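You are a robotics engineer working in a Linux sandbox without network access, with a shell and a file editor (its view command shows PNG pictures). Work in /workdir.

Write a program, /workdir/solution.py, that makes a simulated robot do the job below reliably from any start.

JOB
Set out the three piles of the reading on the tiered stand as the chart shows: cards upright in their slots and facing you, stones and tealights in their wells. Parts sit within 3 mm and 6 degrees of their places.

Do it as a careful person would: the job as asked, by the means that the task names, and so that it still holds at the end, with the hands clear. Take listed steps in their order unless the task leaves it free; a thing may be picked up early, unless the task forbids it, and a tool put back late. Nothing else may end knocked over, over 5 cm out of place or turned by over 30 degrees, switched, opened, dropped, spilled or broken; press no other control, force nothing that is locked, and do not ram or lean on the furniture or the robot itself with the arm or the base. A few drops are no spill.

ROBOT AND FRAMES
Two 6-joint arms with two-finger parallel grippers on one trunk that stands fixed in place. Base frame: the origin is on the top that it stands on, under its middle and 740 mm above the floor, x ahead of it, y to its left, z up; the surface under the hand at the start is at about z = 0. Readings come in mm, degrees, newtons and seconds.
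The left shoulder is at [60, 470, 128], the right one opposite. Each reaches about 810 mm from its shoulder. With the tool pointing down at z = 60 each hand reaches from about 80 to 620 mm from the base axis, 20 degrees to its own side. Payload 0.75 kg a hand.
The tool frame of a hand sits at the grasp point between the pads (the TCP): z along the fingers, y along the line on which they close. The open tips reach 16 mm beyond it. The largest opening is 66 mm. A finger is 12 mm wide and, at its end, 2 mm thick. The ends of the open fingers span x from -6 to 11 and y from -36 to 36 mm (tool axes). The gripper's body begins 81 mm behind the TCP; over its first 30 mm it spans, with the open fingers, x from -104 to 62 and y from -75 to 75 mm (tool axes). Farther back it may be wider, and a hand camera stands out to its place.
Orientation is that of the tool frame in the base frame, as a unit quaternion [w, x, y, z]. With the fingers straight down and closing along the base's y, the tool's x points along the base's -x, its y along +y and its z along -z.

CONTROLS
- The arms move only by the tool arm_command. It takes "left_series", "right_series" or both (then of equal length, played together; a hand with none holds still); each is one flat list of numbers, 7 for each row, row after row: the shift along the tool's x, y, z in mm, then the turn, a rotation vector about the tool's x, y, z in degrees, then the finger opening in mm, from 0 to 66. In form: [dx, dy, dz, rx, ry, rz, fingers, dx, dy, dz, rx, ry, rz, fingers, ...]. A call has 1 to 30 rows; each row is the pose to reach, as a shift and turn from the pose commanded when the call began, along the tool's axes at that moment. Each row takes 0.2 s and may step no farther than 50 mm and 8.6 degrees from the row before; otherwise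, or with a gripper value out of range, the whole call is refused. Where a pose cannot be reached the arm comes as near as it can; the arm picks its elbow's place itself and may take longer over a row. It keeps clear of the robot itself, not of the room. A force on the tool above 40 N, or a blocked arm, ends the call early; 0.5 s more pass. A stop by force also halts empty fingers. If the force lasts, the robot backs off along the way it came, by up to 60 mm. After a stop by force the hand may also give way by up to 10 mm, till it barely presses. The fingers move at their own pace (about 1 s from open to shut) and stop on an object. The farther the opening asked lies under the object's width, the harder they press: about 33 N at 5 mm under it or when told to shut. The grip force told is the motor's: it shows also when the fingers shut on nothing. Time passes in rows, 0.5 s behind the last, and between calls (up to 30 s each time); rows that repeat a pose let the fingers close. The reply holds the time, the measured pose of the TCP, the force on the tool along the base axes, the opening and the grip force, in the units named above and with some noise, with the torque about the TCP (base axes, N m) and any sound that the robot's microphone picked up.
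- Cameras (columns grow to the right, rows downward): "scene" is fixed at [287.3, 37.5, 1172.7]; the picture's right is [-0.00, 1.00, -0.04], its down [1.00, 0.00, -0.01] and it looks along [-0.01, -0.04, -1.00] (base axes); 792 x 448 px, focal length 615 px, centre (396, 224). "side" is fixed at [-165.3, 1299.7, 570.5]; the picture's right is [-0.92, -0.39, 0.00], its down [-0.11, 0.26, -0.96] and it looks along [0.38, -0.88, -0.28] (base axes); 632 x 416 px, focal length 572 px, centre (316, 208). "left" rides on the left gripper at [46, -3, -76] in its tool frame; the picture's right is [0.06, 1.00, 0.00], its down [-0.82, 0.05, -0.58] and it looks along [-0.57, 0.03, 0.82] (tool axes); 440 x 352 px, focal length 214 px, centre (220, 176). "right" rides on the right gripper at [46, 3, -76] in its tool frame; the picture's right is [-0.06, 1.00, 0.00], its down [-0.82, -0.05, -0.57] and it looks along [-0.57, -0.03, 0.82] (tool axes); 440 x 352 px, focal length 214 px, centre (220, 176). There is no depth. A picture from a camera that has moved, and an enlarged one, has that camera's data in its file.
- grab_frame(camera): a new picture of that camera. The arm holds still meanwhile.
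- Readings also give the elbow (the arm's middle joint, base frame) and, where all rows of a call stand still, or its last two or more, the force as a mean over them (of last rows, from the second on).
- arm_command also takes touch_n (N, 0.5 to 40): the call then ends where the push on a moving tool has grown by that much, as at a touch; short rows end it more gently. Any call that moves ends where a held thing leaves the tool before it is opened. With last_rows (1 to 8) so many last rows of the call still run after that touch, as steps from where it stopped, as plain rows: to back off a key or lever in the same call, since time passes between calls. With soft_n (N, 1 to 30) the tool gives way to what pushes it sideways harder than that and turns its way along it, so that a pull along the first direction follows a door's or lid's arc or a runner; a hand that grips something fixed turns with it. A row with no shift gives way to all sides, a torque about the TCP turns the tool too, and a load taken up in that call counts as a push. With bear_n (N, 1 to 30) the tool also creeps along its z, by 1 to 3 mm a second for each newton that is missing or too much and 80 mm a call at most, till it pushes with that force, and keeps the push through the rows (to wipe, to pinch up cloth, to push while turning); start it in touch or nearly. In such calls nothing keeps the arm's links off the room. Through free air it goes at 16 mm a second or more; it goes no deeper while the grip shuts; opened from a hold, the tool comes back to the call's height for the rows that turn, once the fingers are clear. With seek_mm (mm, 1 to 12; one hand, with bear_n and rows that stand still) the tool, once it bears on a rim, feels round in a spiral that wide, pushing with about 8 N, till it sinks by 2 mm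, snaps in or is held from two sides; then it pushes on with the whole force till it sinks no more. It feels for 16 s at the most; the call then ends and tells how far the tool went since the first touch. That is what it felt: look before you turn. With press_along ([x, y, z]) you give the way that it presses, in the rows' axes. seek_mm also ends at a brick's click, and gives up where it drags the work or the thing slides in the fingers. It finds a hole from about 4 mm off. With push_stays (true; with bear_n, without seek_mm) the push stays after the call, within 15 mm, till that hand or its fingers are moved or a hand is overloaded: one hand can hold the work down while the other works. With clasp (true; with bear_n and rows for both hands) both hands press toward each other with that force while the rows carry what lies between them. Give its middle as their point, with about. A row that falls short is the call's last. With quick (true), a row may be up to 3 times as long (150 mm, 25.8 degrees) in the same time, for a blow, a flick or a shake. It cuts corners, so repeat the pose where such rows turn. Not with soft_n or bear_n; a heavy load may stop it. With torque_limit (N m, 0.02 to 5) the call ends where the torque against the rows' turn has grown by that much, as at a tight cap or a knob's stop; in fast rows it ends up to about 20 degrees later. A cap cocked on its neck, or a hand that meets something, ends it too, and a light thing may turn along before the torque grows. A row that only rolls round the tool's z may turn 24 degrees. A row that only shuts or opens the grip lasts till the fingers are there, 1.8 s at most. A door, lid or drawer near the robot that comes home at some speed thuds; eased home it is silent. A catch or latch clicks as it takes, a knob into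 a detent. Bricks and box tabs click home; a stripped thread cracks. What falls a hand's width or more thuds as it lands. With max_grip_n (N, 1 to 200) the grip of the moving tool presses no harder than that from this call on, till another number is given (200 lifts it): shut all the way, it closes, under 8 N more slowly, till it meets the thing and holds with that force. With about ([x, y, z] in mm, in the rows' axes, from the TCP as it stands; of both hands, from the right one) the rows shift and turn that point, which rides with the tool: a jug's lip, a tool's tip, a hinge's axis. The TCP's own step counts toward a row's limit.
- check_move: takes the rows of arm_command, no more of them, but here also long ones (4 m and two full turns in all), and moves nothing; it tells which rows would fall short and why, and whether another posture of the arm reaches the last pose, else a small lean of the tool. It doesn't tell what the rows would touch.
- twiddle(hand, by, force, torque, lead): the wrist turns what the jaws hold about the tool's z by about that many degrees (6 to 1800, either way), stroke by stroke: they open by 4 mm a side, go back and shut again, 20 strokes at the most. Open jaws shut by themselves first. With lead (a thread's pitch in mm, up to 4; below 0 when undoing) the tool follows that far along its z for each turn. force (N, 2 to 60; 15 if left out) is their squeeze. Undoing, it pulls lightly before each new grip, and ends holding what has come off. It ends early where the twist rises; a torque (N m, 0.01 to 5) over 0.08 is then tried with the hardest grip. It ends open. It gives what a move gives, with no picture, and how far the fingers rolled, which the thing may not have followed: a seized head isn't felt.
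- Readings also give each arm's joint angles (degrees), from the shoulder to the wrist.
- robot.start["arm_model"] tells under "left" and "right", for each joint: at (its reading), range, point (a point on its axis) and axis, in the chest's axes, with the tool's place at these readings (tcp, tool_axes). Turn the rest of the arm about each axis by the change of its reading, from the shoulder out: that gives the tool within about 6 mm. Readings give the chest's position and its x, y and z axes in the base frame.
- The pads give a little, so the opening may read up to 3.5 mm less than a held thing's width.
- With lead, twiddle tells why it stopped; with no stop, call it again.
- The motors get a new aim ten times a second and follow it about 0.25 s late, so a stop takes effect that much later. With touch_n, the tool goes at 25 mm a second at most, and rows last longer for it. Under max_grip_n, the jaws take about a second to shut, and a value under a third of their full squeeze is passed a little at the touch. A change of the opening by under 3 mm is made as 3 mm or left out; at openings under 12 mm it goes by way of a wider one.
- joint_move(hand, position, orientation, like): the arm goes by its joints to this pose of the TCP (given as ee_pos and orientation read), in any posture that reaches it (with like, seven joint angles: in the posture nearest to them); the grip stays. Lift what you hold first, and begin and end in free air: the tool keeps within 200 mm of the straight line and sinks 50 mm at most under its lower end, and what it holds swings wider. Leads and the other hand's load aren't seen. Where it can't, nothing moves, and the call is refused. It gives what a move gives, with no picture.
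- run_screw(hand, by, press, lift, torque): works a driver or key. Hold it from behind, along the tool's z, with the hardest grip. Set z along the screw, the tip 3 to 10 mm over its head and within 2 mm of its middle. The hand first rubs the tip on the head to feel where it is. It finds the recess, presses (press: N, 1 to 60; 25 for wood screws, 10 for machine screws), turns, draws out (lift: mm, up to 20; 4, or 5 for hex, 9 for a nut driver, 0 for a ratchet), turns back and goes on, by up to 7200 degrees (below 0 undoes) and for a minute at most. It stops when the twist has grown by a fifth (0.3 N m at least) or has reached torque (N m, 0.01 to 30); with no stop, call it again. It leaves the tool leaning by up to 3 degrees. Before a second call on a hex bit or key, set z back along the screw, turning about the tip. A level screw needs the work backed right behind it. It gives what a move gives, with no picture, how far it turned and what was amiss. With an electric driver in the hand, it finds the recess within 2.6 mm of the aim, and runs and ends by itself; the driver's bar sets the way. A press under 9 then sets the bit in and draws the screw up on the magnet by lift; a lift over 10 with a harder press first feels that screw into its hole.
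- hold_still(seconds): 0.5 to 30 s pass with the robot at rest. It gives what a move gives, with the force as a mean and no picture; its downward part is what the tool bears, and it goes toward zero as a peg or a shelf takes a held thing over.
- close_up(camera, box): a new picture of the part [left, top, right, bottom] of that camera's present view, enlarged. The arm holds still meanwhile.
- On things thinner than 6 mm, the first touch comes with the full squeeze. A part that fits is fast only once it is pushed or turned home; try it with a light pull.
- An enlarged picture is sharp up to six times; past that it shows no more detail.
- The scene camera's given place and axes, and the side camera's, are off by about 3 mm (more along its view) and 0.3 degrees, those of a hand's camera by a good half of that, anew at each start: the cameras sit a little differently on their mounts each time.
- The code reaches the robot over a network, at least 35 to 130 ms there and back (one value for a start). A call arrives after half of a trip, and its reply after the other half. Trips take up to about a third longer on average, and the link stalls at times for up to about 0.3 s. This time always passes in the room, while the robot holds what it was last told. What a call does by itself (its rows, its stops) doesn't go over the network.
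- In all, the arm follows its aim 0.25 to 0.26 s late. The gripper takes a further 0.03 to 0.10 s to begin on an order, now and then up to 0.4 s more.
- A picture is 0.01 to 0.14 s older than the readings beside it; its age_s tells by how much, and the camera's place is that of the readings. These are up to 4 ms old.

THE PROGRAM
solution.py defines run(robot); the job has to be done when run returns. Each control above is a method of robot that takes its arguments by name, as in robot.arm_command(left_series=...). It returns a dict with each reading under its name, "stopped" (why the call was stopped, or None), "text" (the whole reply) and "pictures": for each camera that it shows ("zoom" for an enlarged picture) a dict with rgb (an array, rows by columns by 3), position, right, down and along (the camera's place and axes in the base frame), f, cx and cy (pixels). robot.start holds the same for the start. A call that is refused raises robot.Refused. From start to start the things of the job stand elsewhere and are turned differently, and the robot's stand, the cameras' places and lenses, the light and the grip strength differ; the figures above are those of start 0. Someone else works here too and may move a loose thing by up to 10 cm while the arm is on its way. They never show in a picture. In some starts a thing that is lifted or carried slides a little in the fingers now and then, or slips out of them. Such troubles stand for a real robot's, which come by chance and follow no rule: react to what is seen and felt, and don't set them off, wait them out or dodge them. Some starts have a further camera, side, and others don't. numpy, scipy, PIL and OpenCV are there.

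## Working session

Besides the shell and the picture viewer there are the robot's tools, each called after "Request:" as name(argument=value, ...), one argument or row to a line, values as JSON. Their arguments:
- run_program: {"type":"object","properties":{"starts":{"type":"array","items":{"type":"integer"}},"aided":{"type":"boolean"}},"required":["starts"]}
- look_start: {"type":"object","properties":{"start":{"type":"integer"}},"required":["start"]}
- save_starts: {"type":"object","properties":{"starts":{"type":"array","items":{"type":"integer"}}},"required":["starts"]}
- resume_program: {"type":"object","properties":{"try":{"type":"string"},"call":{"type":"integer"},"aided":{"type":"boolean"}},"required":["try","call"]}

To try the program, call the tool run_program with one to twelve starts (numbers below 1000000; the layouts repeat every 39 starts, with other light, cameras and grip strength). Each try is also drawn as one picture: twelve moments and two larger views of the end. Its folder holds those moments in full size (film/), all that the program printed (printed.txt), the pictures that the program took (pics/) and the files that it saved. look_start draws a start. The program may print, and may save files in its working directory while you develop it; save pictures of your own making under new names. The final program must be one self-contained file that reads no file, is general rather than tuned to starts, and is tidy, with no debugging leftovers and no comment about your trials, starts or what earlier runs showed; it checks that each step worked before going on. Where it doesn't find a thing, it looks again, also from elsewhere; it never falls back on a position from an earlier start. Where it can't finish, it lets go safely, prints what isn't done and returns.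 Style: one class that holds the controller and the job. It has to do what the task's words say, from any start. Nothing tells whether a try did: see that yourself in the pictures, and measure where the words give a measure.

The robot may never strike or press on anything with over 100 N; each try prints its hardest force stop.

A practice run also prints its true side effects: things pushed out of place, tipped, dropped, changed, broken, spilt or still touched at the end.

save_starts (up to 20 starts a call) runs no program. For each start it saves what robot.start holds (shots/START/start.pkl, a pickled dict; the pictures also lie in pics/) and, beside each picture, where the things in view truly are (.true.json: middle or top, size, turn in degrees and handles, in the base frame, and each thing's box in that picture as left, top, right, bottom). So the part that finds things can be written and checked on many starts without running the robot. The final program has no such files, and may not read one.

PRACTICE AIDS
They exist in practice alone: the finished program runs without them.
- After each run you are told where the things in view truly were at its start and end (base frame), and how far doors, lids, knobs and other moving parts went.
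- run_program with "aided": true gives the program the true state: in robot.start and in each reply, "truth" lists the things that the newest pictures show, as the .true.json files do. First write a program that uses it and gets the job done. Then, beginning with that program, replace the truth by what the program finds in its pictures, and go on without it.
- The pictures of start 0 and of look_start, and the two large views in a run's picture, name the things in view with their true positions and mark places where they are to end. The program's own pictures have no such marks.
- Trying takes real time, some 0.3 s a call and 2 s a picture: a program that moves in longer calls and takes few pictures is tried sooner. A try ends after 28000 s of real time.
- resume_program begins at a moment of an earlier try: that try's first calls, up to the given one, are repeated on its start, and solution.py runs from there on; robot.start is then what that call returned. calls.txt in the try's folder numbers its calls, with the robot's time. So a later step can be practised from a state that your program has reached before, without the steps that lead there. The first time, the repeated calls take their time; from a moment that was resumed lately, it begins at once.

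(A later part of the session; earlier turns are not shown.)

Request:
run_program(
  starts=[3],
  aided=true,
)

```text
start 3: the program ran to its end; ended at 3 s after 10 calls; force stops 0; side effects: none; picture: runs/004_start3/film.png
truly, at the start (base frame, mm): moon card middle [313.0, -345.0, 82.0], turned -90.0 degrees; flame card middle [283.0, 345.0, 82.0], turned -90.0 degrees; leaf card middle [383.0, 345.0, 82.0], turned -90.0 degrees; heart card middle [433.0, -345.0, 82.0], turned -90.0 degrees; sun card middle [253.0, -345.0, 82.0], turned -90.0 degrees; star card middle [433.0, 345.0, 82.0], turned -90.0 degrees; river card middle [333.0, 345.0, 82.0], turned -90.0 degrees; key card middle [373.0, -345.0, 82.0], turned -90.0 degrees; feather card middle [233.0, 345.0, 82.0], turned -90.0 degrees; jade marker middle [480.0, -161.0, 15.0], turned 130.0 degrees; yellow tealight middle [358.0, 235.0, 17.0], turned -134.0 degrees; rose quartz marker middle [115.0, 160.0, 15.0], turned 47.0 degrees; teal tealight middle [243.0, -237.0, 17.0], turned 90.0 degrees; lapis marker middle [473.0, 47.0, 21.0], turned 61.0 degrees; pink tealight middle [436.0, -52.0, 17.0], turned -112.0 degrees; sun cloth middle [439.0, 564.0, 25.0], its own corners [[325.0, 579.0, 54.0], [368.0, 530.0, 1.0], [598.0, 545.0, 15.0], [463.0, 706.0, 12.0]], 31% lying open
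truly, at the end (base frame, mm): moon card middle [313.0, -345.0, 82.0], turned -90.0 degrees; flame card middle [283.0, 345.0, 82.0], turned -90.0 degrees; leaf card middle [383.0, 345.0, 82.0], turned -90.0 degrees; heart card middle [433.0, -345.0, 82.0], turned -90.0 degrees; sun card middle [253.0, -345.0, 82.0], turned -90.0 degrees; star card middle [433.0, 345.0, 82.0], turned -90.0 degrees; river card middle [333.0, 345.0, 82.0], turned -90.0 degrees; key card middle [373.0, -345.0, 82.0], turned -90.0 degrees; feather card middle [233.0, 345.0, 82.0], turned -90.0 degrees; jade marker middle [480.0, -161.0, 15.0], turned 130.0 degrees; yellow tealight middle [358.0, 235.0, 17.0], turned -134.0 degrees; rose quartz marker middle [115.0, 160.0, 15.0], turned 47.0 degrees; teal tealight middle [243.0, -237.0, 17.0], turned 90.0 degrees; lapis marker middle [473.0, 47.0, 21.0], turned 61.0 degrees; pink tealight middle [436.0, -52.0, 17.0], turned -112.0 degrees; sun cloth middle [439.0, 564.0, 25.0], its own corners [[325.0, 579.0, 54.0], [368.0, 530.0, 1.0], [598.0, 545.0, 15.0], [463.0, 706.0, 12.0]], 31% lying open
t': 0, 'foot_top_z': [11.0, 153.0]}, {'name': 'star card', 'centre': [433.0, 345.0, 82.0], 'size': [97.0, 1.0, 142.0], 'yaw': -90.0, 'tilt': 0, 'foot_top_z': [11.0, 153.0]}, {'name': 'river card', 'centre': [333.0, 345.0, 82.0], 'size': [97.0, 1.0, 142.0], 'yaw': -90.0, 'tilt': 0, 'foot_top_z': [11.0, 153.0]}, {'name': 'key card', 'centre': [373.0, -345.0, 82.0], 'size': [97.0, 1.0, 142.0], 'yaw': -90.0, 'tilt': 0, 'foot_top_z': [11.0, 153.0]}, {'name': 'feather card', 'centre': [233.0, 345.0, 82.0], 'size': [97.0, 1.0, 142.0], 'yaw': -90.0, 'tilt': 0, 'foot_top_z': [11.0, 153.0]}, {'name': 'jade marker', 'centre': [480.0, -161.0, 15.0], 'size': [29.0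, 29.0, 42.0], 'yaw': 130.0, 'tilt': 89, 'foot_top_z': [-1.0, 30.0]}, {'name': 'yellow tealight', 'centre': [358.0, 235.0, 17.0], 'size': [39.0, 39.0, 15.0], 'yaw': -134.0, 'tilt': 0, 'foot_top_z': [9.0, 24.0]}, {'name': 'rose quartz marker', 'centre': [115.0, 160.0, 15.0], 'size': [29.0, 29.0, 42.0], 'yaw': 47.0, 'tilt': 89, 'foot_top_z': [-3.0, 32.0]}, {'name': 'teal tealight', 'centre': [243.0, -237.0, 17.0], 'size': [39.0, 39.0, 15.0], 'yaw': 90.0, 'tilt': 0, 'foot_top_z': [9.0, 24.0]}, {'name': 'lapis marker', 'centre': [473.0, 47.0, 21.0], 'size': [29.0, 29.0, 42.0], 'yaw': 61.0, 'tilt': 0, 'foot_top_z': [0.0, 42.0]}, {'name': 'pink tealight', 'centre': [436.0, -52.0, 17.0], 'size': [39.0, 39.0, 15.0], 'yaw': -112.0, 'tilt': 0, 'foot_top_z': [9.0, 24.0]}, {'name': 'sun cloth', 'centre': [439.0, 564.0, 25.0], 'corners': [[293.0, 506.0, 27.0], [405.0, 468.0, 15.0], [599.0, 559.0, 8.0], [463.0, 706.0, 12.0]], 'top_z': 72.0, 'own_corners': [[325.0, 579.0, 54.0], [368.0, 530.0, 1.0], [598.0, 545.0, 15.0], [463.0, 706.0, 12.0]], 'lies_open': 0.31}]} []
t: 3.0
left_ee_pos: [390.7, 612.0, 287.1]
left_orientation: [-0.014, -0.002, 1.0, -0.006]
left_contact_force: [-2.8, -0.9, -1.0]
left_mean force: [-2.34, -0.8, -1.57]
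left_ft_torque: [0.0, -0.02, -0.02]
left_width: 66.0
left_grip_force: 0.0
left_joint angles: [-23.2, 2.5, 0.0, 75.7, -0.1, 103.6, -23.0]
left_elbow: [126.8, 498.0, 425.1]
right_ee_pos: [323.0, -356.7, 288.1]
right_orientation: [-0.009, -0.001, 1.0, -0.004]
right_contact_force: [-0.8, -0.2, -0.2]
right_mean force: [0.17, 0.39, 0.01]
right_ft_torque: [0.01, 0.04, 0.0]
right_width: 66.0
right_grip_force: 0.0
right_joint angles: [23.3, -12.1, 0.0, 91.8, 0.0, 101.5, 23.1]
right_elbow: [55.9, -472.1, 434.0]
chest position: [0.0, 0.1, 128.1]
chest axes: [[1.0, 0.0, 0.0], [0.0, 1.0, 0.0], [0.0, 0.0, 1.0]]
```

```bash
cd /workdir; ls -R runs/004_start3; cut -c1-420 runs/004_start3/printed.txt | head -70; cat runs/004_start3/calls.txt
```

```text
runs/004_start3:
calls.txt
film
film.png
log.pkl
pics
printed.txt
solution.py

runs/004_start3/film:
00_0s.png
01_0s.png
02_0s.png
03_0s.png
04_0s.png
05_0s.png
06_3s.png
07_3s.png
08_3s.png
09_3s.png
10_3s.png
11_3s.png

runs/004_start3/pics:
000_left.json
000_left.png
000_right.json
000_right.png
000_scene.json
000_scene.png
000_side.json
000_side.png
001_zoom.json
001_zoom.png
002_zoom.json
002_zoom.png
003_zoom.json
003_zoom.png
004_zoom.json
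004_zoom.png
005_zoom.json
005_zoom.png
006_zoom.json
006_zoom.png
007_zoom.json
007_zoom.png
scene [np.float64(285.4652115558952), np.float64(159.1064372894487), np.float64(525.4652115558952), np.float64(303.1064372894487)] (448, 792, 3) {'position': array([  70. ,  -53.7, 1135.3]), 'right': array([ 0.3213, -0.947 ,  0.    ]), 'down': array([-0.9244, -0.3137, -0.2169]), 'along': array([ 0.2054,  0.0697, -0.9762]), 'f': 1625.5, 'cx': 368.0, 'cy': 202.2, 'age_s': 0.014} 0.9613752365112305 None
3.11 times; it has an f, cx and cy of its own
scene [np.float64(292.4208759416026), np.float64(153.50551914823328), np.float64(412.4208759416026), np.float64(273.50551914823325)] (448, 792, 3) {'position': array([  70. ,  -53.7, 1135.3]), 'right': array([ 0.3213, -0.947 ,  0.    ]), 'down': array([-0.9244, -0.3137, -0.2169]), 'along': array([ 0.2054,  0.0697, -0.9762]), 'f': 1950.6, 'cx': 560.3, 'cy': 265.1, 'age_s': 0.017} 0.8201417922973633 None
3.73 times; it has an f, cx and cy of its own
scene [np.float64(182.11509308665399), np.float64(84.22132727604532), np.float64(342.115093086654), np.float64(244.22132727604532)] (448, 792, 3) {'position': array([  70. ,  -53.7, 1135.3]), 'right': array([ 0.3213, -0.947 ,  0.    ]), 'down': array([-0.9244, -0.3137, -0.2169]), 'along': array([ 0.2054,  0.0697, -0.9762]), 'f': 1463.0, 'cx': 771.2, 'cy': 392.0, 'age_s': 0.033} 0.6689751148223877 None
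2.80 times; it has an f, cx and cy of its own
scene [np.float64(318.76048663424496), np.float64(22.871086020791978), np.float64(578.7604866342449), np.float64(178.87108602079198)] (448, 792, 3) {'position': array([  70. ,  -53.7, 1135.3]), 'right': array([ 0.3213, -0.947 ,  0.    ]), 'down': array([-0.9244, -0.3137, -0.2169]), 'along': array([ 0.2054,  0.0697, -0.9762]), 'f': 1500.5, 'cx': 246.7, 'cy': 580.1, 'age_s': 0.026} 0.5697059631347656 None
2.87 times; it has an f, cx and cy of its own
scene [np.float64(435.25396011731726), np.float64(148.76885251515546), np.float64(535.2539601173173), np.float64(208.76885251515546)] (448, 792, 3) {'position': array([  70. ,  -53.7, 1135.3]), 'right': array([ 0.3213, -0.947 ,  0.    ]), 'down': array([-0.9244, -0.3137, -0.2169]), 'along': array([ 0.2054,  0.0697, -0.9762]), 'f': 3901.2, 'cx': -268.5, 'cy': 567.5, 'age_s': 0.03} 0.6217710971832275 None
7.47 times; it has an f, cx and cy of its own
side [np.float64(196.61294074974933), np.float64(218.1032093367059), np.float64(356.6129407497493), np.float64(314.1032093367059)] (416, 632, 3) {'position': array([ 540.6, 1042.2,  351.7]), 'right': array([-0.9535,  0.3015,  0.    ]), 'down': array([ 0.0531,  0.1681, -0.9843]), 'along': array([-0.2968, -0.9385, -0.1763]), 'f': 2257.3, 'cx': 474.0, 'cy': -21.1, 'age_s': 0.029} 0.6593213081359863 None
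3.95 times; it has an f, cx and cy of its own
side [np.float64(227.57164454447707), np.float64(258.01508032984816), np.float64(387.57164454447707), np.float64(386.01508032984816)] (416, 632, 3) {'position': array([ 540.6, 1042.2,  351.7]), 'right': array([-0.9535,  0.3015,  0.    ]), 'down': array([ 0.0531,  0.1681, -0.9843]), 'along': array([-0.2968, -0.9385, -0.1763]), 'f': 1857.3, 'cx': 345.2, 'cy': -162.5, 'age_s': 0.022} 0.5767836570739746 None
3.25 times; it has an f, cx and cy of its own
{'stopped': None, 'text': 'every row is in reach', 'every row is in reach': '', 'truth': [{'name': 'moon card', 'centre': [313.0, -345.0, 82.0], 'size': [97.0, 1.0, 142.0], 'yaw': -90.0, 'tilt': 0, 'foot_top_z': [11.0, 153.0]}, {'name': 'flame card', 'centre': [283.0, 345.0, 82.0], 'size': [97.0, 1.0, 142.0], 'yaw': -90.0, 'tilt': 0, 'foot_top_z': [11.0, 153.0]}, {'name': 'leaf card', 'centre': [383.0, 345.0, 82.0], 
{'stopped': None, 'text': "t: 1.4\nleft_ee_pos: [390.4, 612.0, 286.4]\nleft_orientation: [-0.014, -0.002, 1.0, -0.005]\nleft_contact_force: [-2.3, -0.3, -2.0]\nleft_ft_torque: [-0.02, 0.0, -0.02]\nleft_width: 66.0\nleft_grip_force: 0.1\nleft_joint angles: [-23.2, 2.4, 0.0, 75.9, -0.1, 103.4, -23.0]\nleft_elbow: [126.0, 498.0, 425.0]\nright_ee_pos: [323.0, -356.7, 288.1]\nright_orientation: [-0.009, -0.001, 1.0, -0.00
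t: 3.0
left_ee_pos: [390.7, 612.0, 287.1]
left_orientation: [-0.014, -0.002, 1.0, -0.006]
left_contact_force: [-2.8, -0.9, -1.0]
left_mean force: [-2.34, -0.8, -1.57]
left_ft_torque: [0.0, -0.02, -0.02]
left_width: 66.0
left_grip_force: 0.0
left_joint angles: [-23.2, 2.5, 0.0, 75.7, -0.1, 103.6, -23.0]
left_elbow: [126.8, 498.0, 425.1]
right_ee_pos: [323.0, -356.7, 288.1]
right_orientation: [-0.009, -0.001, 1.0, -0.004]
right_contact_force: [-0.8, -0.2, -0.2]
right_mean force: [0.17, 0.39, 0.01]
right_ft_torque: [0.01, 0.04, 0.0]
right_width: 66.0
right_grip_force: 0.0
right_joint angles: [23.3, -12.1, 0.0, 91.8, 0.0, 101.5, 23.1]
right_elbow: [55.9, -472.1, 434.0]
chest position: [0.0, 0.1, 128.1]
chest axes: [[1.0, 0.0, 0.0], [0.0, 1.0, 0.0], [0.0, 0.0, 1.0]]
1 0.1 s close_up
2 0.1 s close_up
3 0.2 s close_up
4 0.2 s close_up
5 0.3 s close_up
6 0.4 s close_up
7 0.4 s close_up
8 0.5 s check_move
9 1.4 s arm_command
10 3.0 s hold_still
```

```bash
cd /workdir; python3 -c "
import cv2,numpy as np
ims=[cv2.imread(f'runs/004_start3/pics/00{i}_zoom.png') for i in range(1,8)]
ims=[cv2.copyMakeBorder(i,0,448-i.shape[0],0,792-i.shape[1],0) for i in ims]
ims=[np.clip(255*(i/255.)**0.8*1.15,0,255).astype('uint8') for i in ims]
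m=np.vstack([np.hstack(ims[0:2]),np.hstack(ims[2:4]),np.hstack([ims[4],ims[5]])])
cv2.imwrite('view/a.png',m)"
```

```text
(no output)
```

View /workdir/view/a.png

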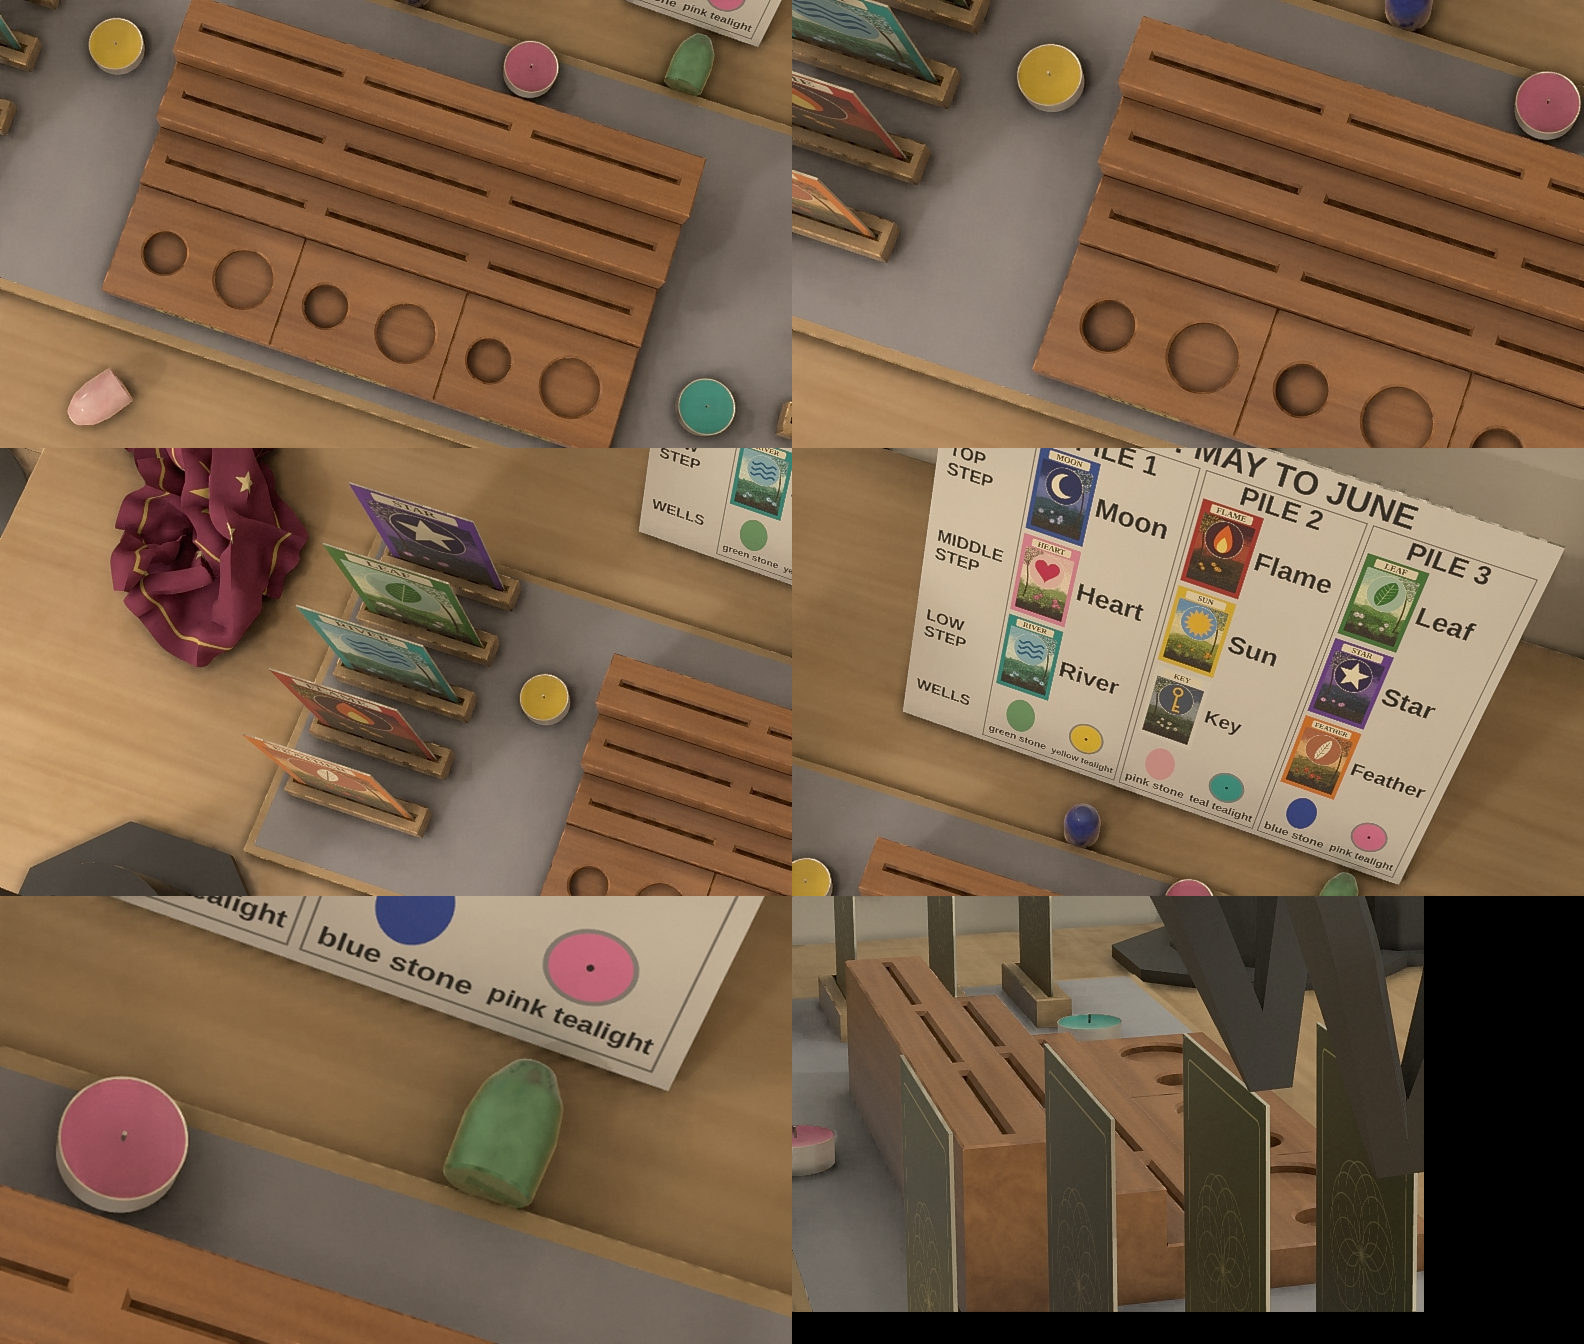

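```bash
cd /workdir; cat > dev/base.py <<'E'
import numpy as np, pickle, time, cv2
from scipy.spatial.transform import Rotation as Rot
def q2R(q): return Rot.from_quat([q[1],q[2],q[3],q[0]]).as_matrix()
def R2q(R):
    q=Rot.from_matrix(R).as_quat(); return [float(q[3]),float(q[0]),float(q[1]),float(q[2])]
def rv(v): return Rot.from_rotvec(np.radians(v)).as_matrix()
DOWN=np.diag([-1.,1,-1])
def ori(yaw=0,tilt=0,roll=0):
    return rv([0,0,yaw])@DOWN@rv([0,tilt,0])@rv([roll,0,0])
def proj(p,P):
    d=np.array(P,float)-p['position']
    z=d@p['along']
    return np.stack([p['cx']+p['f']*(d@p['right'])/z, p['cy']+p['f']*(d@p['down'])/z],-1)
class B:
    def __init__(s,robot):
        s.r=robot; s.last=robot.start; s.log=[]
        s.cmd={h:(np.array(s.last[h+'_ee_pos']),q2R(s.last[h+'_orientation'])) for h in('left','right')}
        s.g={'left':66,'right':66}
    def read(s,h): return np.array(s.last[h+'_ee_pos']),q2R(s.last[h+'_orientation'])
    def jm(s,h,p,R,like=None):
        kw={} if like is None else {'like':like}
        s.last=s.r.joint_move(hand=h,position=[float(x) for x in p],orientation=R2q(R),**kw); s.cmd[h]=(np.array(p,float),R)
        return s.last
    def move(s,h,p,R=None,g=None,step=35,astep=7,hold=1,**kw):
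        p0,R0=s.cmd[h]; p=np.array(p,float)
        if R is None: R=R0
        if g is not None: s.g[h]=g
        d=R0.T@(p-p0); w=np.degrees(Rot.from_matrix(R0.T@R).as_rotvec())
        n=max(1,int(np.ceil(max(np.linalg.norm(d)/step,np.linalg.norm(w)/astep))))
        if n+hold>30:
            s.move(h,(p0+p)/2,R0@rv(w/2),g,step,astep,0); return s.move(h,p,R,g,step,astep,hold,**kw)
        rows=[]
        for i in list(range(1,n+1))+[n]*hold: rows+=[*map(float,d*i/n),*map(float,w*i/n),float(s.g[h])]
        s.last=s.r.arm_command(**{h+'_series':rows},**kw); s.cmd[h]=(p,R)
        if s.last['stopped']: print('STOP',s.last['stopped'])
        return s.last
    def err(s,h):
        p,R=s.read(h); p0,R0=s.cmd[h]
        return np.round(p-p0,1),np.round(np.degrees(Rot.from_matrix(R@R0.T).as_rotvec()),2)
    def grab(s,cam,tag=None):
        r=s.r.grab_frame(camera=cam); p=r['pictures'][cam]
        s.log.append(dict(cam=cam,tag=tag,pic=p,read={k:v for k,v in s.last.items() if k not in('pictures','text')},cmd=dict(s.cmd),truth=r.get('truth'))); return p
    def zoom(s,cam,box,tag=None):
        r=s.r.close_up(camera=cam,box=[int(b) for b in box]); p=r['pictures']['zoom']
        s.log.append(dict(cam=cam,zoom=box,tag=tag,pic=p,read={k:v for k,v in s.last.items() if k not in('pictures','text')},cmd=dict(s.cmd),truth=r.get('truth'))); return p
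    def save(s): pickle.dump(dict(start=s.r.start,log=s.log),open('log.pkl','wb'))
E
cat > dev/exp1.py <<'E'
def run(robot):
    b=B(robot); rng=np.random.default_rng(1)
    for h,sg in(('left',1),('right',-1)):
        p,R=b.read(h); b.move(h,[p[0],p[1],280]); b.jm(h,[280,sg*470,280],ori()); print(h,b.err(h))
    sc=b.grab('scene'); c=proj(sc,[291,0,46]); b.zoom('scene',[c[0]-120,c[1]-68,c[0]+120,c[1]+68])
    for h,sg in(('left',1),('right',-1)):
        poses=[([200,150,250],0,0),([200,0,230],0,0),([200,50,160],0,0),([200,50,160],0,-20),([230,60,180],-30,0),([280,120,230],-60,0),([300,150,230],-90,0),([300,20,230],-90,-20),([350,250,250],-90,0),
               ([300,150,260],0,0),([300,100,260],45,0),([330,60,240],90,0),([330,0,230],90,25),([330,-60,220],90,40),([290,80,230],90,25),([370,80,230],90,25),([330,200,230],90,25),([330,300,250],90,25),([250,100,200],45,0),([200,150,250],0,0)]
        for p,yaw,t in poses:
            t0=time.time()
            r=b.move(h,[p[0],sg*p[1],p[2]],ori(sg*yaw,t)); t1=time.time()
            b.grab(h)
            print(h,p,yaw,t,*b.err(h),r[h+'_joint angles'],r[h+'_contact_force'],r['t'],round(t1-t0,1),round(time.time()-t1,1))
        b.move(h,[280,sg*470,280],ori())
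    b.save()
E
cat dev/base.py dev/exp1.py > solution.py
```

```text
(no output)
```

Request:
run_program(
  starts=[3,4],
)

```text
start 3: the program ran to its end; ended at 88 s after 88 calls; force stops 0; side effects: none; picture: runs/005_start3/film.png
truly, at the start (base frame, mm): moon card middle [313.0, -345.0, 82.0], turned -90.0 degrees; flame card middle [283.0, 345.0, 82.0], turned -90.0 degrees; leaf card middle [383.0, 345.0, 82.0], turned -90.0 degrees; heart card middle [433.0, -345.0, 82.0], turned -90.0 degrees; sun card middle [253.0, -345.0, 82.0], turned -90.0 degrees; star card middle [433.0, 345.0, 82.0], turned -90.0 degrees; river card middle [333.0, 345.0, 82.0], turned -90.0 degrees; key card middle [373.0, -345.0, 82.0], turned -90.0 degrees; feather card middle [233.0, 345.0, 82.0], turned -90.0 degrees; jade marker middle [480.0, -161.0, 15.0], turned 130.0 degrees; yellow tealight middle [358.0, 235.0, 17.0], turned -134.0 degrees; rose quartz marker middle [115.0, 160.0, 15.0], turned 47.0 degrees; teal tealight middle [243.0, -237.0, 17.0], turned 90.0 degrees; lapis marker middle [473.0, 47.0, 21.0], turned 61.0 degrees; pink tealight middle [436.0, -52.0, 17.0], turned -112.0 degrees; sun cloth middle [439.0, 564.0, 25.0], its own corners [[325.0, 579.0, 54.0], [368.0, 530.0, 1.0], [598.0, 545.0, 15.0], [463.0, 706.0, 12.0]], 31% lying open
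truly, at the end (base frame, mm): moon card middle [313.0, -345.0, 82.0], turned -90.0 degrees; flame card middle [283.0, 345.0, 82.0], turned -90.0 degrees; leaf card middle [383.0, 345.0, 82.0], turned -90.0 degrees; heart card middle [433.0, -345.0, 82.0], turned -90.0 degrees; sun card middle [253.0, -345.0, 82.0], turned -90.0 degrees; star card middle [433.0, 345.0, 82.0], turned -90.0 degrees; river card middle [333.0, 345.0, 82.0], turned -90.0 degrees; key card middle [373.0, -345.0, 82.0], turned -90.0 degrees; feather card middle [233.0, 345.0, 82.0], turned -90.0 degrees; jade marker middle [480.0, -161.0, 15.0], turned 130.0 degrees; yellow tealight middle [358.0, 235.0, 17.0], turned -134.0 degrees; rose quartz marker middle [115.0, 160.0, 15.0], turned 47.0 degrees; teal tealight middle [243.0, -237.0, 17.0], turned 90.0 degrees; lapis marker middle [473.0, 47.0, 21.0], turned 61.0 degrees; pink tealight middle [436.0, -52.0, 17.0], turned -112.0 degrees; sun cloth middle [439.0, 564.0, 25.0], its own corners [[325.0, 579.0, 54.0], [368.0, 530.0, 1.0], [598.0, 545.0, 15.0], [463.0, 706.0, 12.0]], 31% lying open
9] 50.9 0.8 0.4
right [200, 50, 160] 0 0 [ -4.5  -0.8 -13.3] [-1.83  0.57  0.  ] [72.1, 18.3, 0.0, 80.8, 0.1, 82.8, 72.0] [-0.3, 3.1, 0.1] 52.4 0.8 0.5
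right [200, 50, 160] 0 -20 [ -0.8  -1.2 -13. ] [-1.83  0.77 -0.21] [80.2, 15.7, 0.0, 86.8, -19.8, 76.8, 84.4] [0.4, 2.8, 0.0] 53.8 0.6 0.4
right [230, 60, 180] -30 0 [-2.5 -1.6 -9.6] [-1.2   0.51  0.02] [67.7, 17.5, 0.0, 77.5, 0.0, 86.3, 37.7] [-1.4, -2.7, -1.5] 55.8 1.0 0.4
right [280, 120, 230] -60 0 [ -1.6   1.4 -16.5] [-1.91  1.02 -0.1 ] [58.2, 12.2, 0.0, 77.0, -0.1, 93.1, -1.7] [0.5, 1.5, -1.3] 57.7 1.0 0.6
right [300, 150, 230] -90 0 [ -0.5   2.7 -12.6] [-1.38  1.05  0.16] [53.5, 9.5, 0.0, 79.9, -0.1, 92.4, -36.8] [1.9, 2.8, 0.2] 59.5 0.9 0.4
right [300, 20, 230] -90 -20 [  2.2  -3.2 -11.1] [-1.61  0.67 -0.05] [57.5, 19.3, 0.0, 67.5, 10.5, 78.1, -33.2] [-1.1, -2.2, -0.6] 61.1 0.7 0.6
right [350, 250, 250] -90 0 [ 2.5 -0.2 -9. ] [-0.57  1.05 -0.16] [36.8, 2.1, 0.0, 85.0, 0.2, 94.1, -53.1] [1.8, 1.3, 1.2] 63.3 1.0 0.6
right [300, 150, 260] 0 0 [-2.1 -1.5 -8.6] [-1.03  0.8   0.23] [53.2, 8.7, 0.0, 74.5, 0.1, 98.1, 52.9] [-0.7, -1.9, -2.0] 66.7 1.8 0.4
right [300, 100, 260] 45 0 [ 2.  -1.9 -8.4] [-0.97  0.65 -0.03] [56.6, 18.2, 0.0, 60.9, 0.1, 102.2, 101.6] [-1.8, -2.9, -2.3] 69.0 0.9 0.6
right [330, 60, 240] 90 0 [-1.   0.6 -9.7] [-1.22  0.73  0.49] [56.8, 31.0, 0.0, 44.5, 0.0, 106.0, 146.3] [-1.9, -3.8, -1.6] 71.2 0.9 0.4
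right [330, 0, 230] 90 25 [ -1.1   3.7 -19.4] [-2.    1.37 -0.19] [55.4, 25.2, 0.0, 61.0, 14.3, 75.6, 144.5] [1.7, 3.9, 1.4] 72.9 0.8 0.4
right [330, -60, 220] 90 40 [ 2.3 -1.9 -5.2] [-0.93  0.67 -0.19] [55.8, 26.3, 0.0, 63.8, 24.9, 58.6, 139.1] [1.0, 0.5, 0.7] 74.3 0.6 0.5
right [290, 80, 230] 90 25 [ -1.4  -1.1 -12.1] [-1.25  1.19  0.26] [53.0, 5.3, 0.0, 88.6, 16.2, 68.2, 139.2] [1.3, 1.9, 0.5] 76.1 0.8 0.4
right [370, 80, 230] 90 25 [ -3.4  -5.  -11.4] [-1.33  1.18 -0.07] [44.5, 14.9, 0.0, 75.3, 18.2, 74.1, 132.2] [-1.5, -1.9, -1.0] 77.6 0.7 0.5
right [330, 200, 230] 90 25 [ 2.2  0.  -7.7] [-1.    1.32  0.04] [34.3, -4.5, 0.0, 99.7, 21.3, 72.9, 120.4] [2.8, 1.3, 1.3] 79.5 0.9 0.5
right [330, 300, 250] 90 25 [ 1.1  0.4 -7.2] [-0.74  0.91  0.03] [17.8, -13.5, 0.0, 105.2, 23.7, 82.0, 105.9] [2.7, 0.6, 0.0] 80.9 0.6 0.4
right [250, 100, 200] 45 0 [ 0.9 -3.7 -8.2] [-1.18  0.74 -0.43] [62.4, 11.5, 0.0, 82.1, 0.2, 87.7, 107.7] [-0.3, -2.8, -1.2] 83.4 1.1 0.4
right [200, 150, 250] 0 0 [ 3.1  0.9 -8.5] [-1.03  0.46 -0.8 ] [65.9, -0.8, 0.0, 88.4, 0.1, 93.5, 66.7] [1.5, 1.9, 1.2] 85.6 1.0 0.5

start 4: the program ran to its end; ended at 93 s after 88 calls; force stops 0; side effects: none; picture: runs/005_start4/film.png
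truly, at the start (base frame, mm): moon card middle [312.0, -345.0, 82.0], turned -90.0 degrees; flame card middle [282.0, 345.0, 82.0], turned -90.0 degrees; leaf card middle [382.0, 345.0, 82.0], turned -90.0 degrees; heart card middle [432.0, -345.0, 82.0], turned -90.0 degrees; sun card middle [252.0, -345.0, 82.0], turned -90.0 degrees; star card middle [432.0, 345.0, 82.0], turned -90.0 degrees; river card middle [332.0, 345.0, 82.0], turned -90.0 degrees; key card middle [372.0, -345.0, 82.0], turned -90.0 degrees; feather card middle [232.0, 345.0, 82.0], turned -90.0 degrees; jade marker middle [323.0, -237.0, 30.0], turned 90.0 degrees; yellow tealight middle [306.0, 241.0, 17.0], turned 58.0 degrees; rose quartz marker middle [174.0, 237.0, 30.0], turned -48.0 degrees; teal tealight middle [265.0, -249.0, 17.0], turned 164.0 degrees; lapis marker middle [560.0, 264.0, 21.0], turned 170.0 degrees; pink tealight middle [433.0, -107.0, 17.0], turned -152.0 degrees; sun cloth middle [439.0, 564.0, 25.0], its own corners [[325.0, 579.0, 54.0], [368.0, 530.0, 1.0], [598.0, 545.0, 15.0], [463.0, 706.0, 12.0]], 31% lying open
truly, at the end (base frame, mm): moon card middle [312.0, -345.0, 82.0], turned -90.0 degrees; flame card middle [282.0, 345.0, 82.0], turned -90.0 degrees; leaf card middle [382.0, 345.0, 82.0], turned -90.0 degrees; heart card middle [432.0, -345.0, 82.0], turned -90.0 degrees; sun card middle [252.0, -345.0, 82.0], turned -90.0 degrees; star card middle [432.0, 345.0, 82.0], turned -90.0 degrees; river card middle [332.0, 345.0, 82.0], turned -90.0 degrees; key card middle [372.0, -345.0, 82.0], turned -90.0 degrees; feather card middle [232.0, 345.0, 82.0], turned -90.0 degrees; jade marker middle [323.0, -237.0, 30.0], turned 90.0 degrees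; yellow tealight middle [306.0, 241.0, 17.0], turned 58.0 degrees; rose quartz marker middle [174.0, 237.0, 30.0], turned -48.0 degrees; teal tealight middle [265.0, -249.0, 17.0], turned 164.0 degrees; lapis marker middle [560.0, 264.0, 21.0], turned 170.0 degrees; pink tealight middle [433.0, -107.0, 17.0], turned -152.0 degrees; sun cloth middle [439.0, 564.0, 25.0], its own corners [[325.0, 579.0, 54.0], [368.0, 530.0, 1.0], [598.0, 545.0, 15.0], [463.0, 706.0, 12.0]], 31% lying open
3] 53.9 0.9 0.5
right [200, 50, 160] 0 0 [ -1.7   2.2 -13.5] [-1.95  0.46  0.  ] [71.9, 19.2, 0.0, 79.6, -0.1, 83.3, 71.9] [0.3, 4.0, 0.5] 55.4 0.9 0.4
right [200, 50, 160] 0 -20 [  0.6  -0.1 -13.2] [-1.79  0.66  0.27] [80.1, 15.8, 0.0, 86.7, -19.8, 76.5, 84.0] [0.7, 2.5, 0.4] 56.9 0.7 0.4
right [230, 60, 180] -30 0 [-2.7 -3.1 -8.5] [-1.28  0.37 -0.09] [67.7, 17.2, 0.0, 77.8, -0.1, 86.3, 37.7] [-0.9, -3.0, -1.2] 59.0 1.1 0.4
right [280, 120, 230] -60 0 [ -1.    0.4 -18. ] [-2.29  1.45  0.  ] [58.0, 12.4, 0.0, 77.0, 0.0, 93.3, -2.1] [-0.6, -0.4, -1.2] 60.9 0.8 0.4
right [300, 150, 230] -90 0 [ -0.7   3.1 -11.6] [-1.38  1.05 -0.16] [53.5, 9.5, 0.0, 79.7, 0.0, 92.5, -36.5] [1.0, 1.6, 1.0] 62.8 0.8 0.6
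right [300, 20, 230] -90 -20 [  0.2  -4.4 -10.5] [-1.69  0.59 -0.06] [57.7, 18.9, 0.0, 67.9, 10.3, 78.1, -32.9] [-1.2, -2.0, -1.7] 64.5 0.8 0.5
right [350, 250, 250] -90 0 [ 0.6  2.6 -9.6] [-0.81  1.13  0.  ] [37.5, 2.2, 0.0, 85.1, 0.0, 94.1, -52.6] [1.8, 1.8, 0.9] 66.8 1.0 0.5
right [300, 150, 260] 0 0 [ 1.2 -2.5 -8. ] [-1.15  0.92  0.  ] [52.8, 9.1, 0.0, 73.8, 0.0, 98.6, 52.7] [-0.5, -1.4, 0.1] 70.4 1.4 0.5
right [300, 100, 260] 45 0 [ 0.8 -2.7 -8.5] [-1.24  0.89 -0.03] [56.7, 18.1, 0.0, 61.0, 0.2, 102.4, 101.6] [-0.5, -2.6, -1.9] 72.7 1.0 0.4
right [330, 60, 240] 90 0 [-2.5 -0.4 -9.8] [-1.22  0.89  0.65] [56.8, 30.4, 0.0, 45.4, 0.1, 105.6, 146.1] [-2.2, -2.7, -2.0] 75.0 0.9 0.4
right [330, 0, 230] 90 25 [ -1.9   2.8 -19.6] [-2.    1.34 -0.04] [55.4, 24.8, 0.0, 61.6, 14.3, 75.4, 144.3] [1.3, 3.3, 1.9] 76.7 0.7 0.6
right [330, -60, 220] 90 40 [ 2.9 -3.2 -6.6] [-0.67  0.53 -0.5 ] [55.7, 25.9, 0.0, 64.8, 25.1, 57.8, 138.8] [0.8, 1.0, 0.8] 78.3 0.6 0.4
right [290, 80, 230] 90 25 [ -1.    4.  -12.5] [-1.41  0.89  0.86] [53.4, 6.1, 0.0, 87.6, 15.9, 68.3, 139.2] [1.2, 2.5, 0.9] 80.2 0.7 0.4
right [370, 80, 230] 90 25 [ -3.1  -0.7 -10.8] [-1.41  1.06  0.07] [44.9, 15.6, 0.0, 74.1, 17.9, 74.6, 132.6] [-2.0, -1.1, -1.3] 81.7 0.6 0.4
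right [330, 200, 230] 90 25 [ 1.1  2.8 -9.8] [-1.09  1.06  0.07] [34.9, -4.4, 0.0, 99.9, 21.1, 72.4, 120.6] [0.9, 1.7, 0.6] 83.4 0.9 0.4
right [330, 300, 250] 90 25 [ 1.   1.3 -6.1] [-0.66  1.02 -0.11] [17.9, -13.4, 0.0, 104.9, 23.7, 82.2, 106.2] [1.4, 0.8, 0.7] 84.9 0.7 0.4
right [250, 100, 200] 45 0 [-1.7 -3.9 -7.8] [-0.93  0.76 -0.43] [62.7, 11.1, 0.0, 82.5, 0.3, 87.5, 108.0] [-1.2, -1.8, -0.3] 87.4 1.0 0.5
right [200, 150, 250] 0 0 [ 2.3  1.4 -8.9] [-1.49  0.69 -0.46] [66.1, -0.4, 0.0, 88.1, 0.1, 94.0, 66.5] [1.2, 1.7, 0.6] 89.8 1.0 0.4
```

```bash
cd /workdir; python3 -c "
import cv2,numpy as np,pickle
L=pickle.load(open('runs/005_start3/log.pkl','rb'))['log']
ims=[l['pic']['rgb'][:,:,::-1].copy() for l in L if l['cam']=='left']
for i,im in enumerate(ims): cv2.putText(im,str(i),(5,20),0,0.7,(0,255,255),2)
ims=[ims[i] for i in (0,1,2,3,5,6,9,11,12,13,14,17)]
m=np.vstack([np.hstack(ims[i:i+4]) for i in range(0,12,4)])
cv2.imwrite('view/a.png',m)"; head -24 runs/005_start3/printed.txt | cut -c1-150
```

```text
left (array([ 1.7,  2. , -2.6]), array([0.11, 0.92, 0.34]))
right (array([ 2.5,  1.4, -2.8]), array([-0.23,  0.57,  0.11]))
left [200, 150, 250] 0 0 [-1.3  4.8 -8.6] [1.26 0.57 0.23] [66.2, -2.0, 0.0, 89.8, 0.0, 93.5, 66.4] [-0.8, 2.0, -0.1] 7.5 1.2 0.5
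left [200, 0, 230] 0 0 [  0.5   0.9 -10.3] [1.38 0.46 0.23] [73.3, 29.9, 0.0, 48.4, 0.0, 103.2, 73.5] [-0.4, 3.3, -1.0] 9.4 1.0 0.5
left [200, 50, 160] 0 0 [ -1.8  -1.1 -12.8] [1.83 0.57 0.11] [71.8, 18.9, 0.0, 79.9, 0.0, 83.2, 71.9] [0.7, -2.7, -0.2] 10.8 0.8 0.6
left [200, 50, 160] 0 -20 [  2.2   0.2 -12.3] [1.56 0.55 0.39] [79.9, 15.8, 0.0, 86.6, -19.9, 76.5, 84.4] [0.9, -2.6, 0.2] 12.2 0.6 0.4
left [230, 60, 180] -30 0 [-3.6  3.  -9.7] [ 1.14  0.29 -0.02] [67.8, 17.1, 0.0, 78.1, -0.2, 86.0, 37.8] [-0.7, 3.0, -1.2] 14.2 0.9 0.4
left [280, 120, 230] -60 0 [ -2.3  -0.3 -17.3] [ 2.04  1.47 -0.  ] [58.1, 12.1, 0.0, 77.3, 0.1, 93.1, -1.9] [-0.2, -0.3, -0.3] 16.1 0.8 0.6
left [300, 150, 230] -90 0 [ -2.5  -2.6 -10.8] [ 1.22  0.57 -0.16] [53.8, 9.0, 0.0, 80.3, -0.2, 92.2, -36.5] [1.1, -2.8, 2.1] 17.9 0.9 0.4
left [300, 20, 230] -90 -20 [ 1.3  5.5 -9.4] [1.86 0.63 0.3 ] [57.5, 19.0, 0.0, 67.6, 10.3, 78.5, -32.9] [-1.4, 2.2, -1.1] 19.5 0.7 0.4
left [350, 250, 250] -90 0 [ 2.7 -3.2 -9.1] [0.81 1.13 0.16] [37.3, 2.7, 0.0, 84.4, 0.0, 94.4, -52.6] [0.7, -0.8, 0.4] 21.7 0.9 0.5
left [300, 150, 260] 0 0 [-0.3  3.1 -7.3] [ 1.15  1.03 -0.11] [52.8, 8.8, 0.0, 74.1, 0.2, 98.6, 52.7] [-2.5, 1.6, -1.4] 25.1 1.5 0.4
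left [300, 100, 260] 45 0 [ 1.2  1.7 -7.5] [0.93 0.76 0.18] [56.7, 18.1, 0.0, 60.9, 0.1, 102.2, 101.9] [-2.2, 1.8, -1.3] 27.4 1.0 0.8
left [330, 60, 240] 90 0 [-1.8  1.3 -9.1] [ 1.46  0.81 -0.16] [56.8, 30.5, 0.0, 45.2, -0.1, 105.9, 146.6] [-2.3, 3.8, -1.7] 29.6 1.2 0.4
left [330, 0, 230] 90 25 [ -1.9  -1.7 -18.7] [2.08 1.1  0.09] [55.4, 24.6, 0.0, 61.7, 14.2, 75.4, 144.2] [1.4, -3.0, 1.1] 31.2 0.8 0.4
left [330, -60, 220] 90 40 [ 4.2  4.  -7.3] [1.18 0.42 0.19] [55.6, 26.1, 0.0, 64.4, 24.7, 58.4, 138.8] [-0.3, 0.4, 0.9] 32.6 0.6 0.5
left [290, 80, 230] 90 25 [ -0.5  -2.5 -12.7] [ 1.33  0.88 -0.53] [53.3, 6.0, 0.0, 87.9, 15.9, 68.2, 139.2] [1.4, -3.0, 1.1] 34.4 0.8 0.4
left [370, 80, 230] 90 25 [ -2.2   0.7 -11.1] [ 1.41  1.06 -0.07] [44.8, 15.7, 0.0, 74.1, 17.9, 74.5, 132.5] [-1.7, 1.4, -1.1] 35.9 0.6 0.4
left [330, 200, 230] 90 25 [-0.4 -2.  -8.3] [ 1.08  1.05 -0.15] [34.9, -4.7, 0.0, 100.1, 21.1, 72.4, 120.7] [0.9, -1.3, 1.2] 37.5 0.8 0.4
left [330, 300, 250] 90 25 [ 0.2 -0.6 -8.6] [ 0.66  0.98 -0.05] [17.9, -13.5, 0.0, 105.5, 23.7, 81.9, 105.9] [1.9, -0.6, -0.2] 38.9 0.7 0.6
left [250, 100, 200] 45 0 [-2.1  3.8 -7.9] [1.12 0.59 0.65] [62.8, 11.2, 0.0, 82.4, 0.0, 87.7, 108.4] [-0.6, 2.0, -1.0] 41.3 1.0 0.4
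left [200, 150, 250] 0 0 [  2.9  -2.1 -10.1] [1.26 0.46 0.57] [66.1, -0.4, 0.0, 88.3, 0.0, 93.5, 66.6] [1.1, -2.1, 1.0] 43.5 1.1 0.4
right [200, 150, 250] 0 0 [-1.  -3.7 -4.7] [-1.26  0.57  0.11] [66.2, -1.6, 0.0, 88.7, 0.1, 94.4, 66.1] [-1.0, -1.8, -1.0] 49.1 1.4 0.5
right [200, 0, 230] 0 0 [ -0.4  -3.2 -10.2] [-1.26  0.46  0.11] [73.3, 29.1, 0.0, 49.8, 0.1, 102.6, 73.2] [-0.6, -3.5, -1.9] 50.9 0.8 0.4
```

View /workdir/view/a.png

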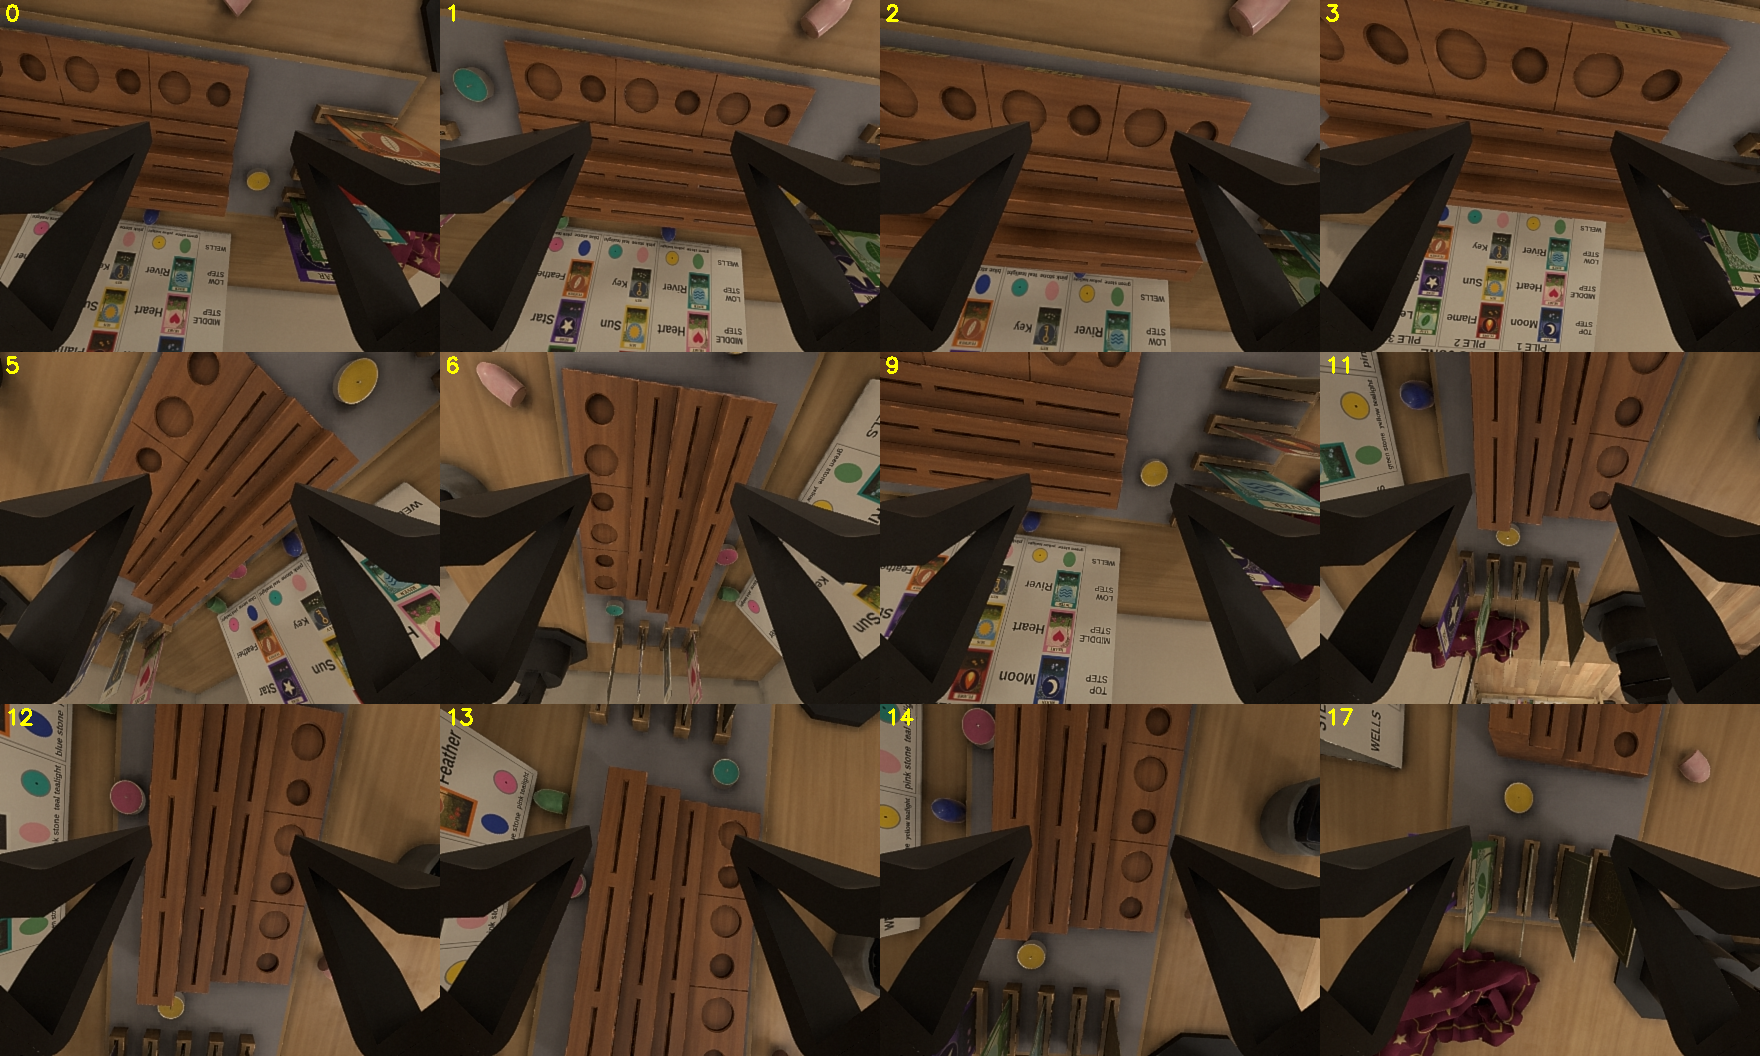

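```bash
cd /workdir; cat > dev/rect.py <<'E'
import cv2,numpy as np,pickle,sys
sys.path.insert(0,'dev')
from base import *
def rect(p,z,x0,x1,y0,y1,s=4,grid=10):
    X,Y=np.meshgrid(np.arange(x1,x0,-1/s),np.arange(y1,y0,-1/s),indexing='ij')
    uv=proj(p,np.stack([X,Y,np.full_like(X,z)],-1)).astype('f4')-0.5
    im=cv2.remap(p['rgb'][:,:,::-1],uv[...,0],uv[...,1],cv2.INTER_CUBIC)
    im=np.clip(255*(im/255.)**0.8*1.2,0,255).astype('uint8')
    if grid:
      for x in range(int(np.ceil(x0/grid))*grid,x1,grid):
        r=int((x1-x)*s); cv2.line(im,(0,r),(12,r),(0,255,255),1); cv2.putText(im,str(x),(14,r+4),0,0.35,(0,255,255),1)
      for y in range(int(np.ceil(y0/grid))*grid,y1,grid):
        c=int((y1-y)*s); cv2.line(im,(c,0),(c,12),(0,255,255),1); cv2.putText(im,str(y),(c-10,24),0,0.3,(0,255,255),1)
    return im
if __name__=='__main__':
    L=pickle.load(open('runs/005_start3/log.pkl','rb'))['log']
    a=rect(L[1]['pic'],83,320,410,-200,200)
    b=rect(L[1]['pic'],27,170,310,-200,200)
    L=pickle.load(open('runs/005_start4/log.pkl','rb'))['log']
    c=rect(L[1]['pic'],58,260,410,-200,200)
    cv2.imwrite('view/a.png',np.vstack([a,b,c]))
E
python3 dev/rect.py
```

```text
(no output)
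```

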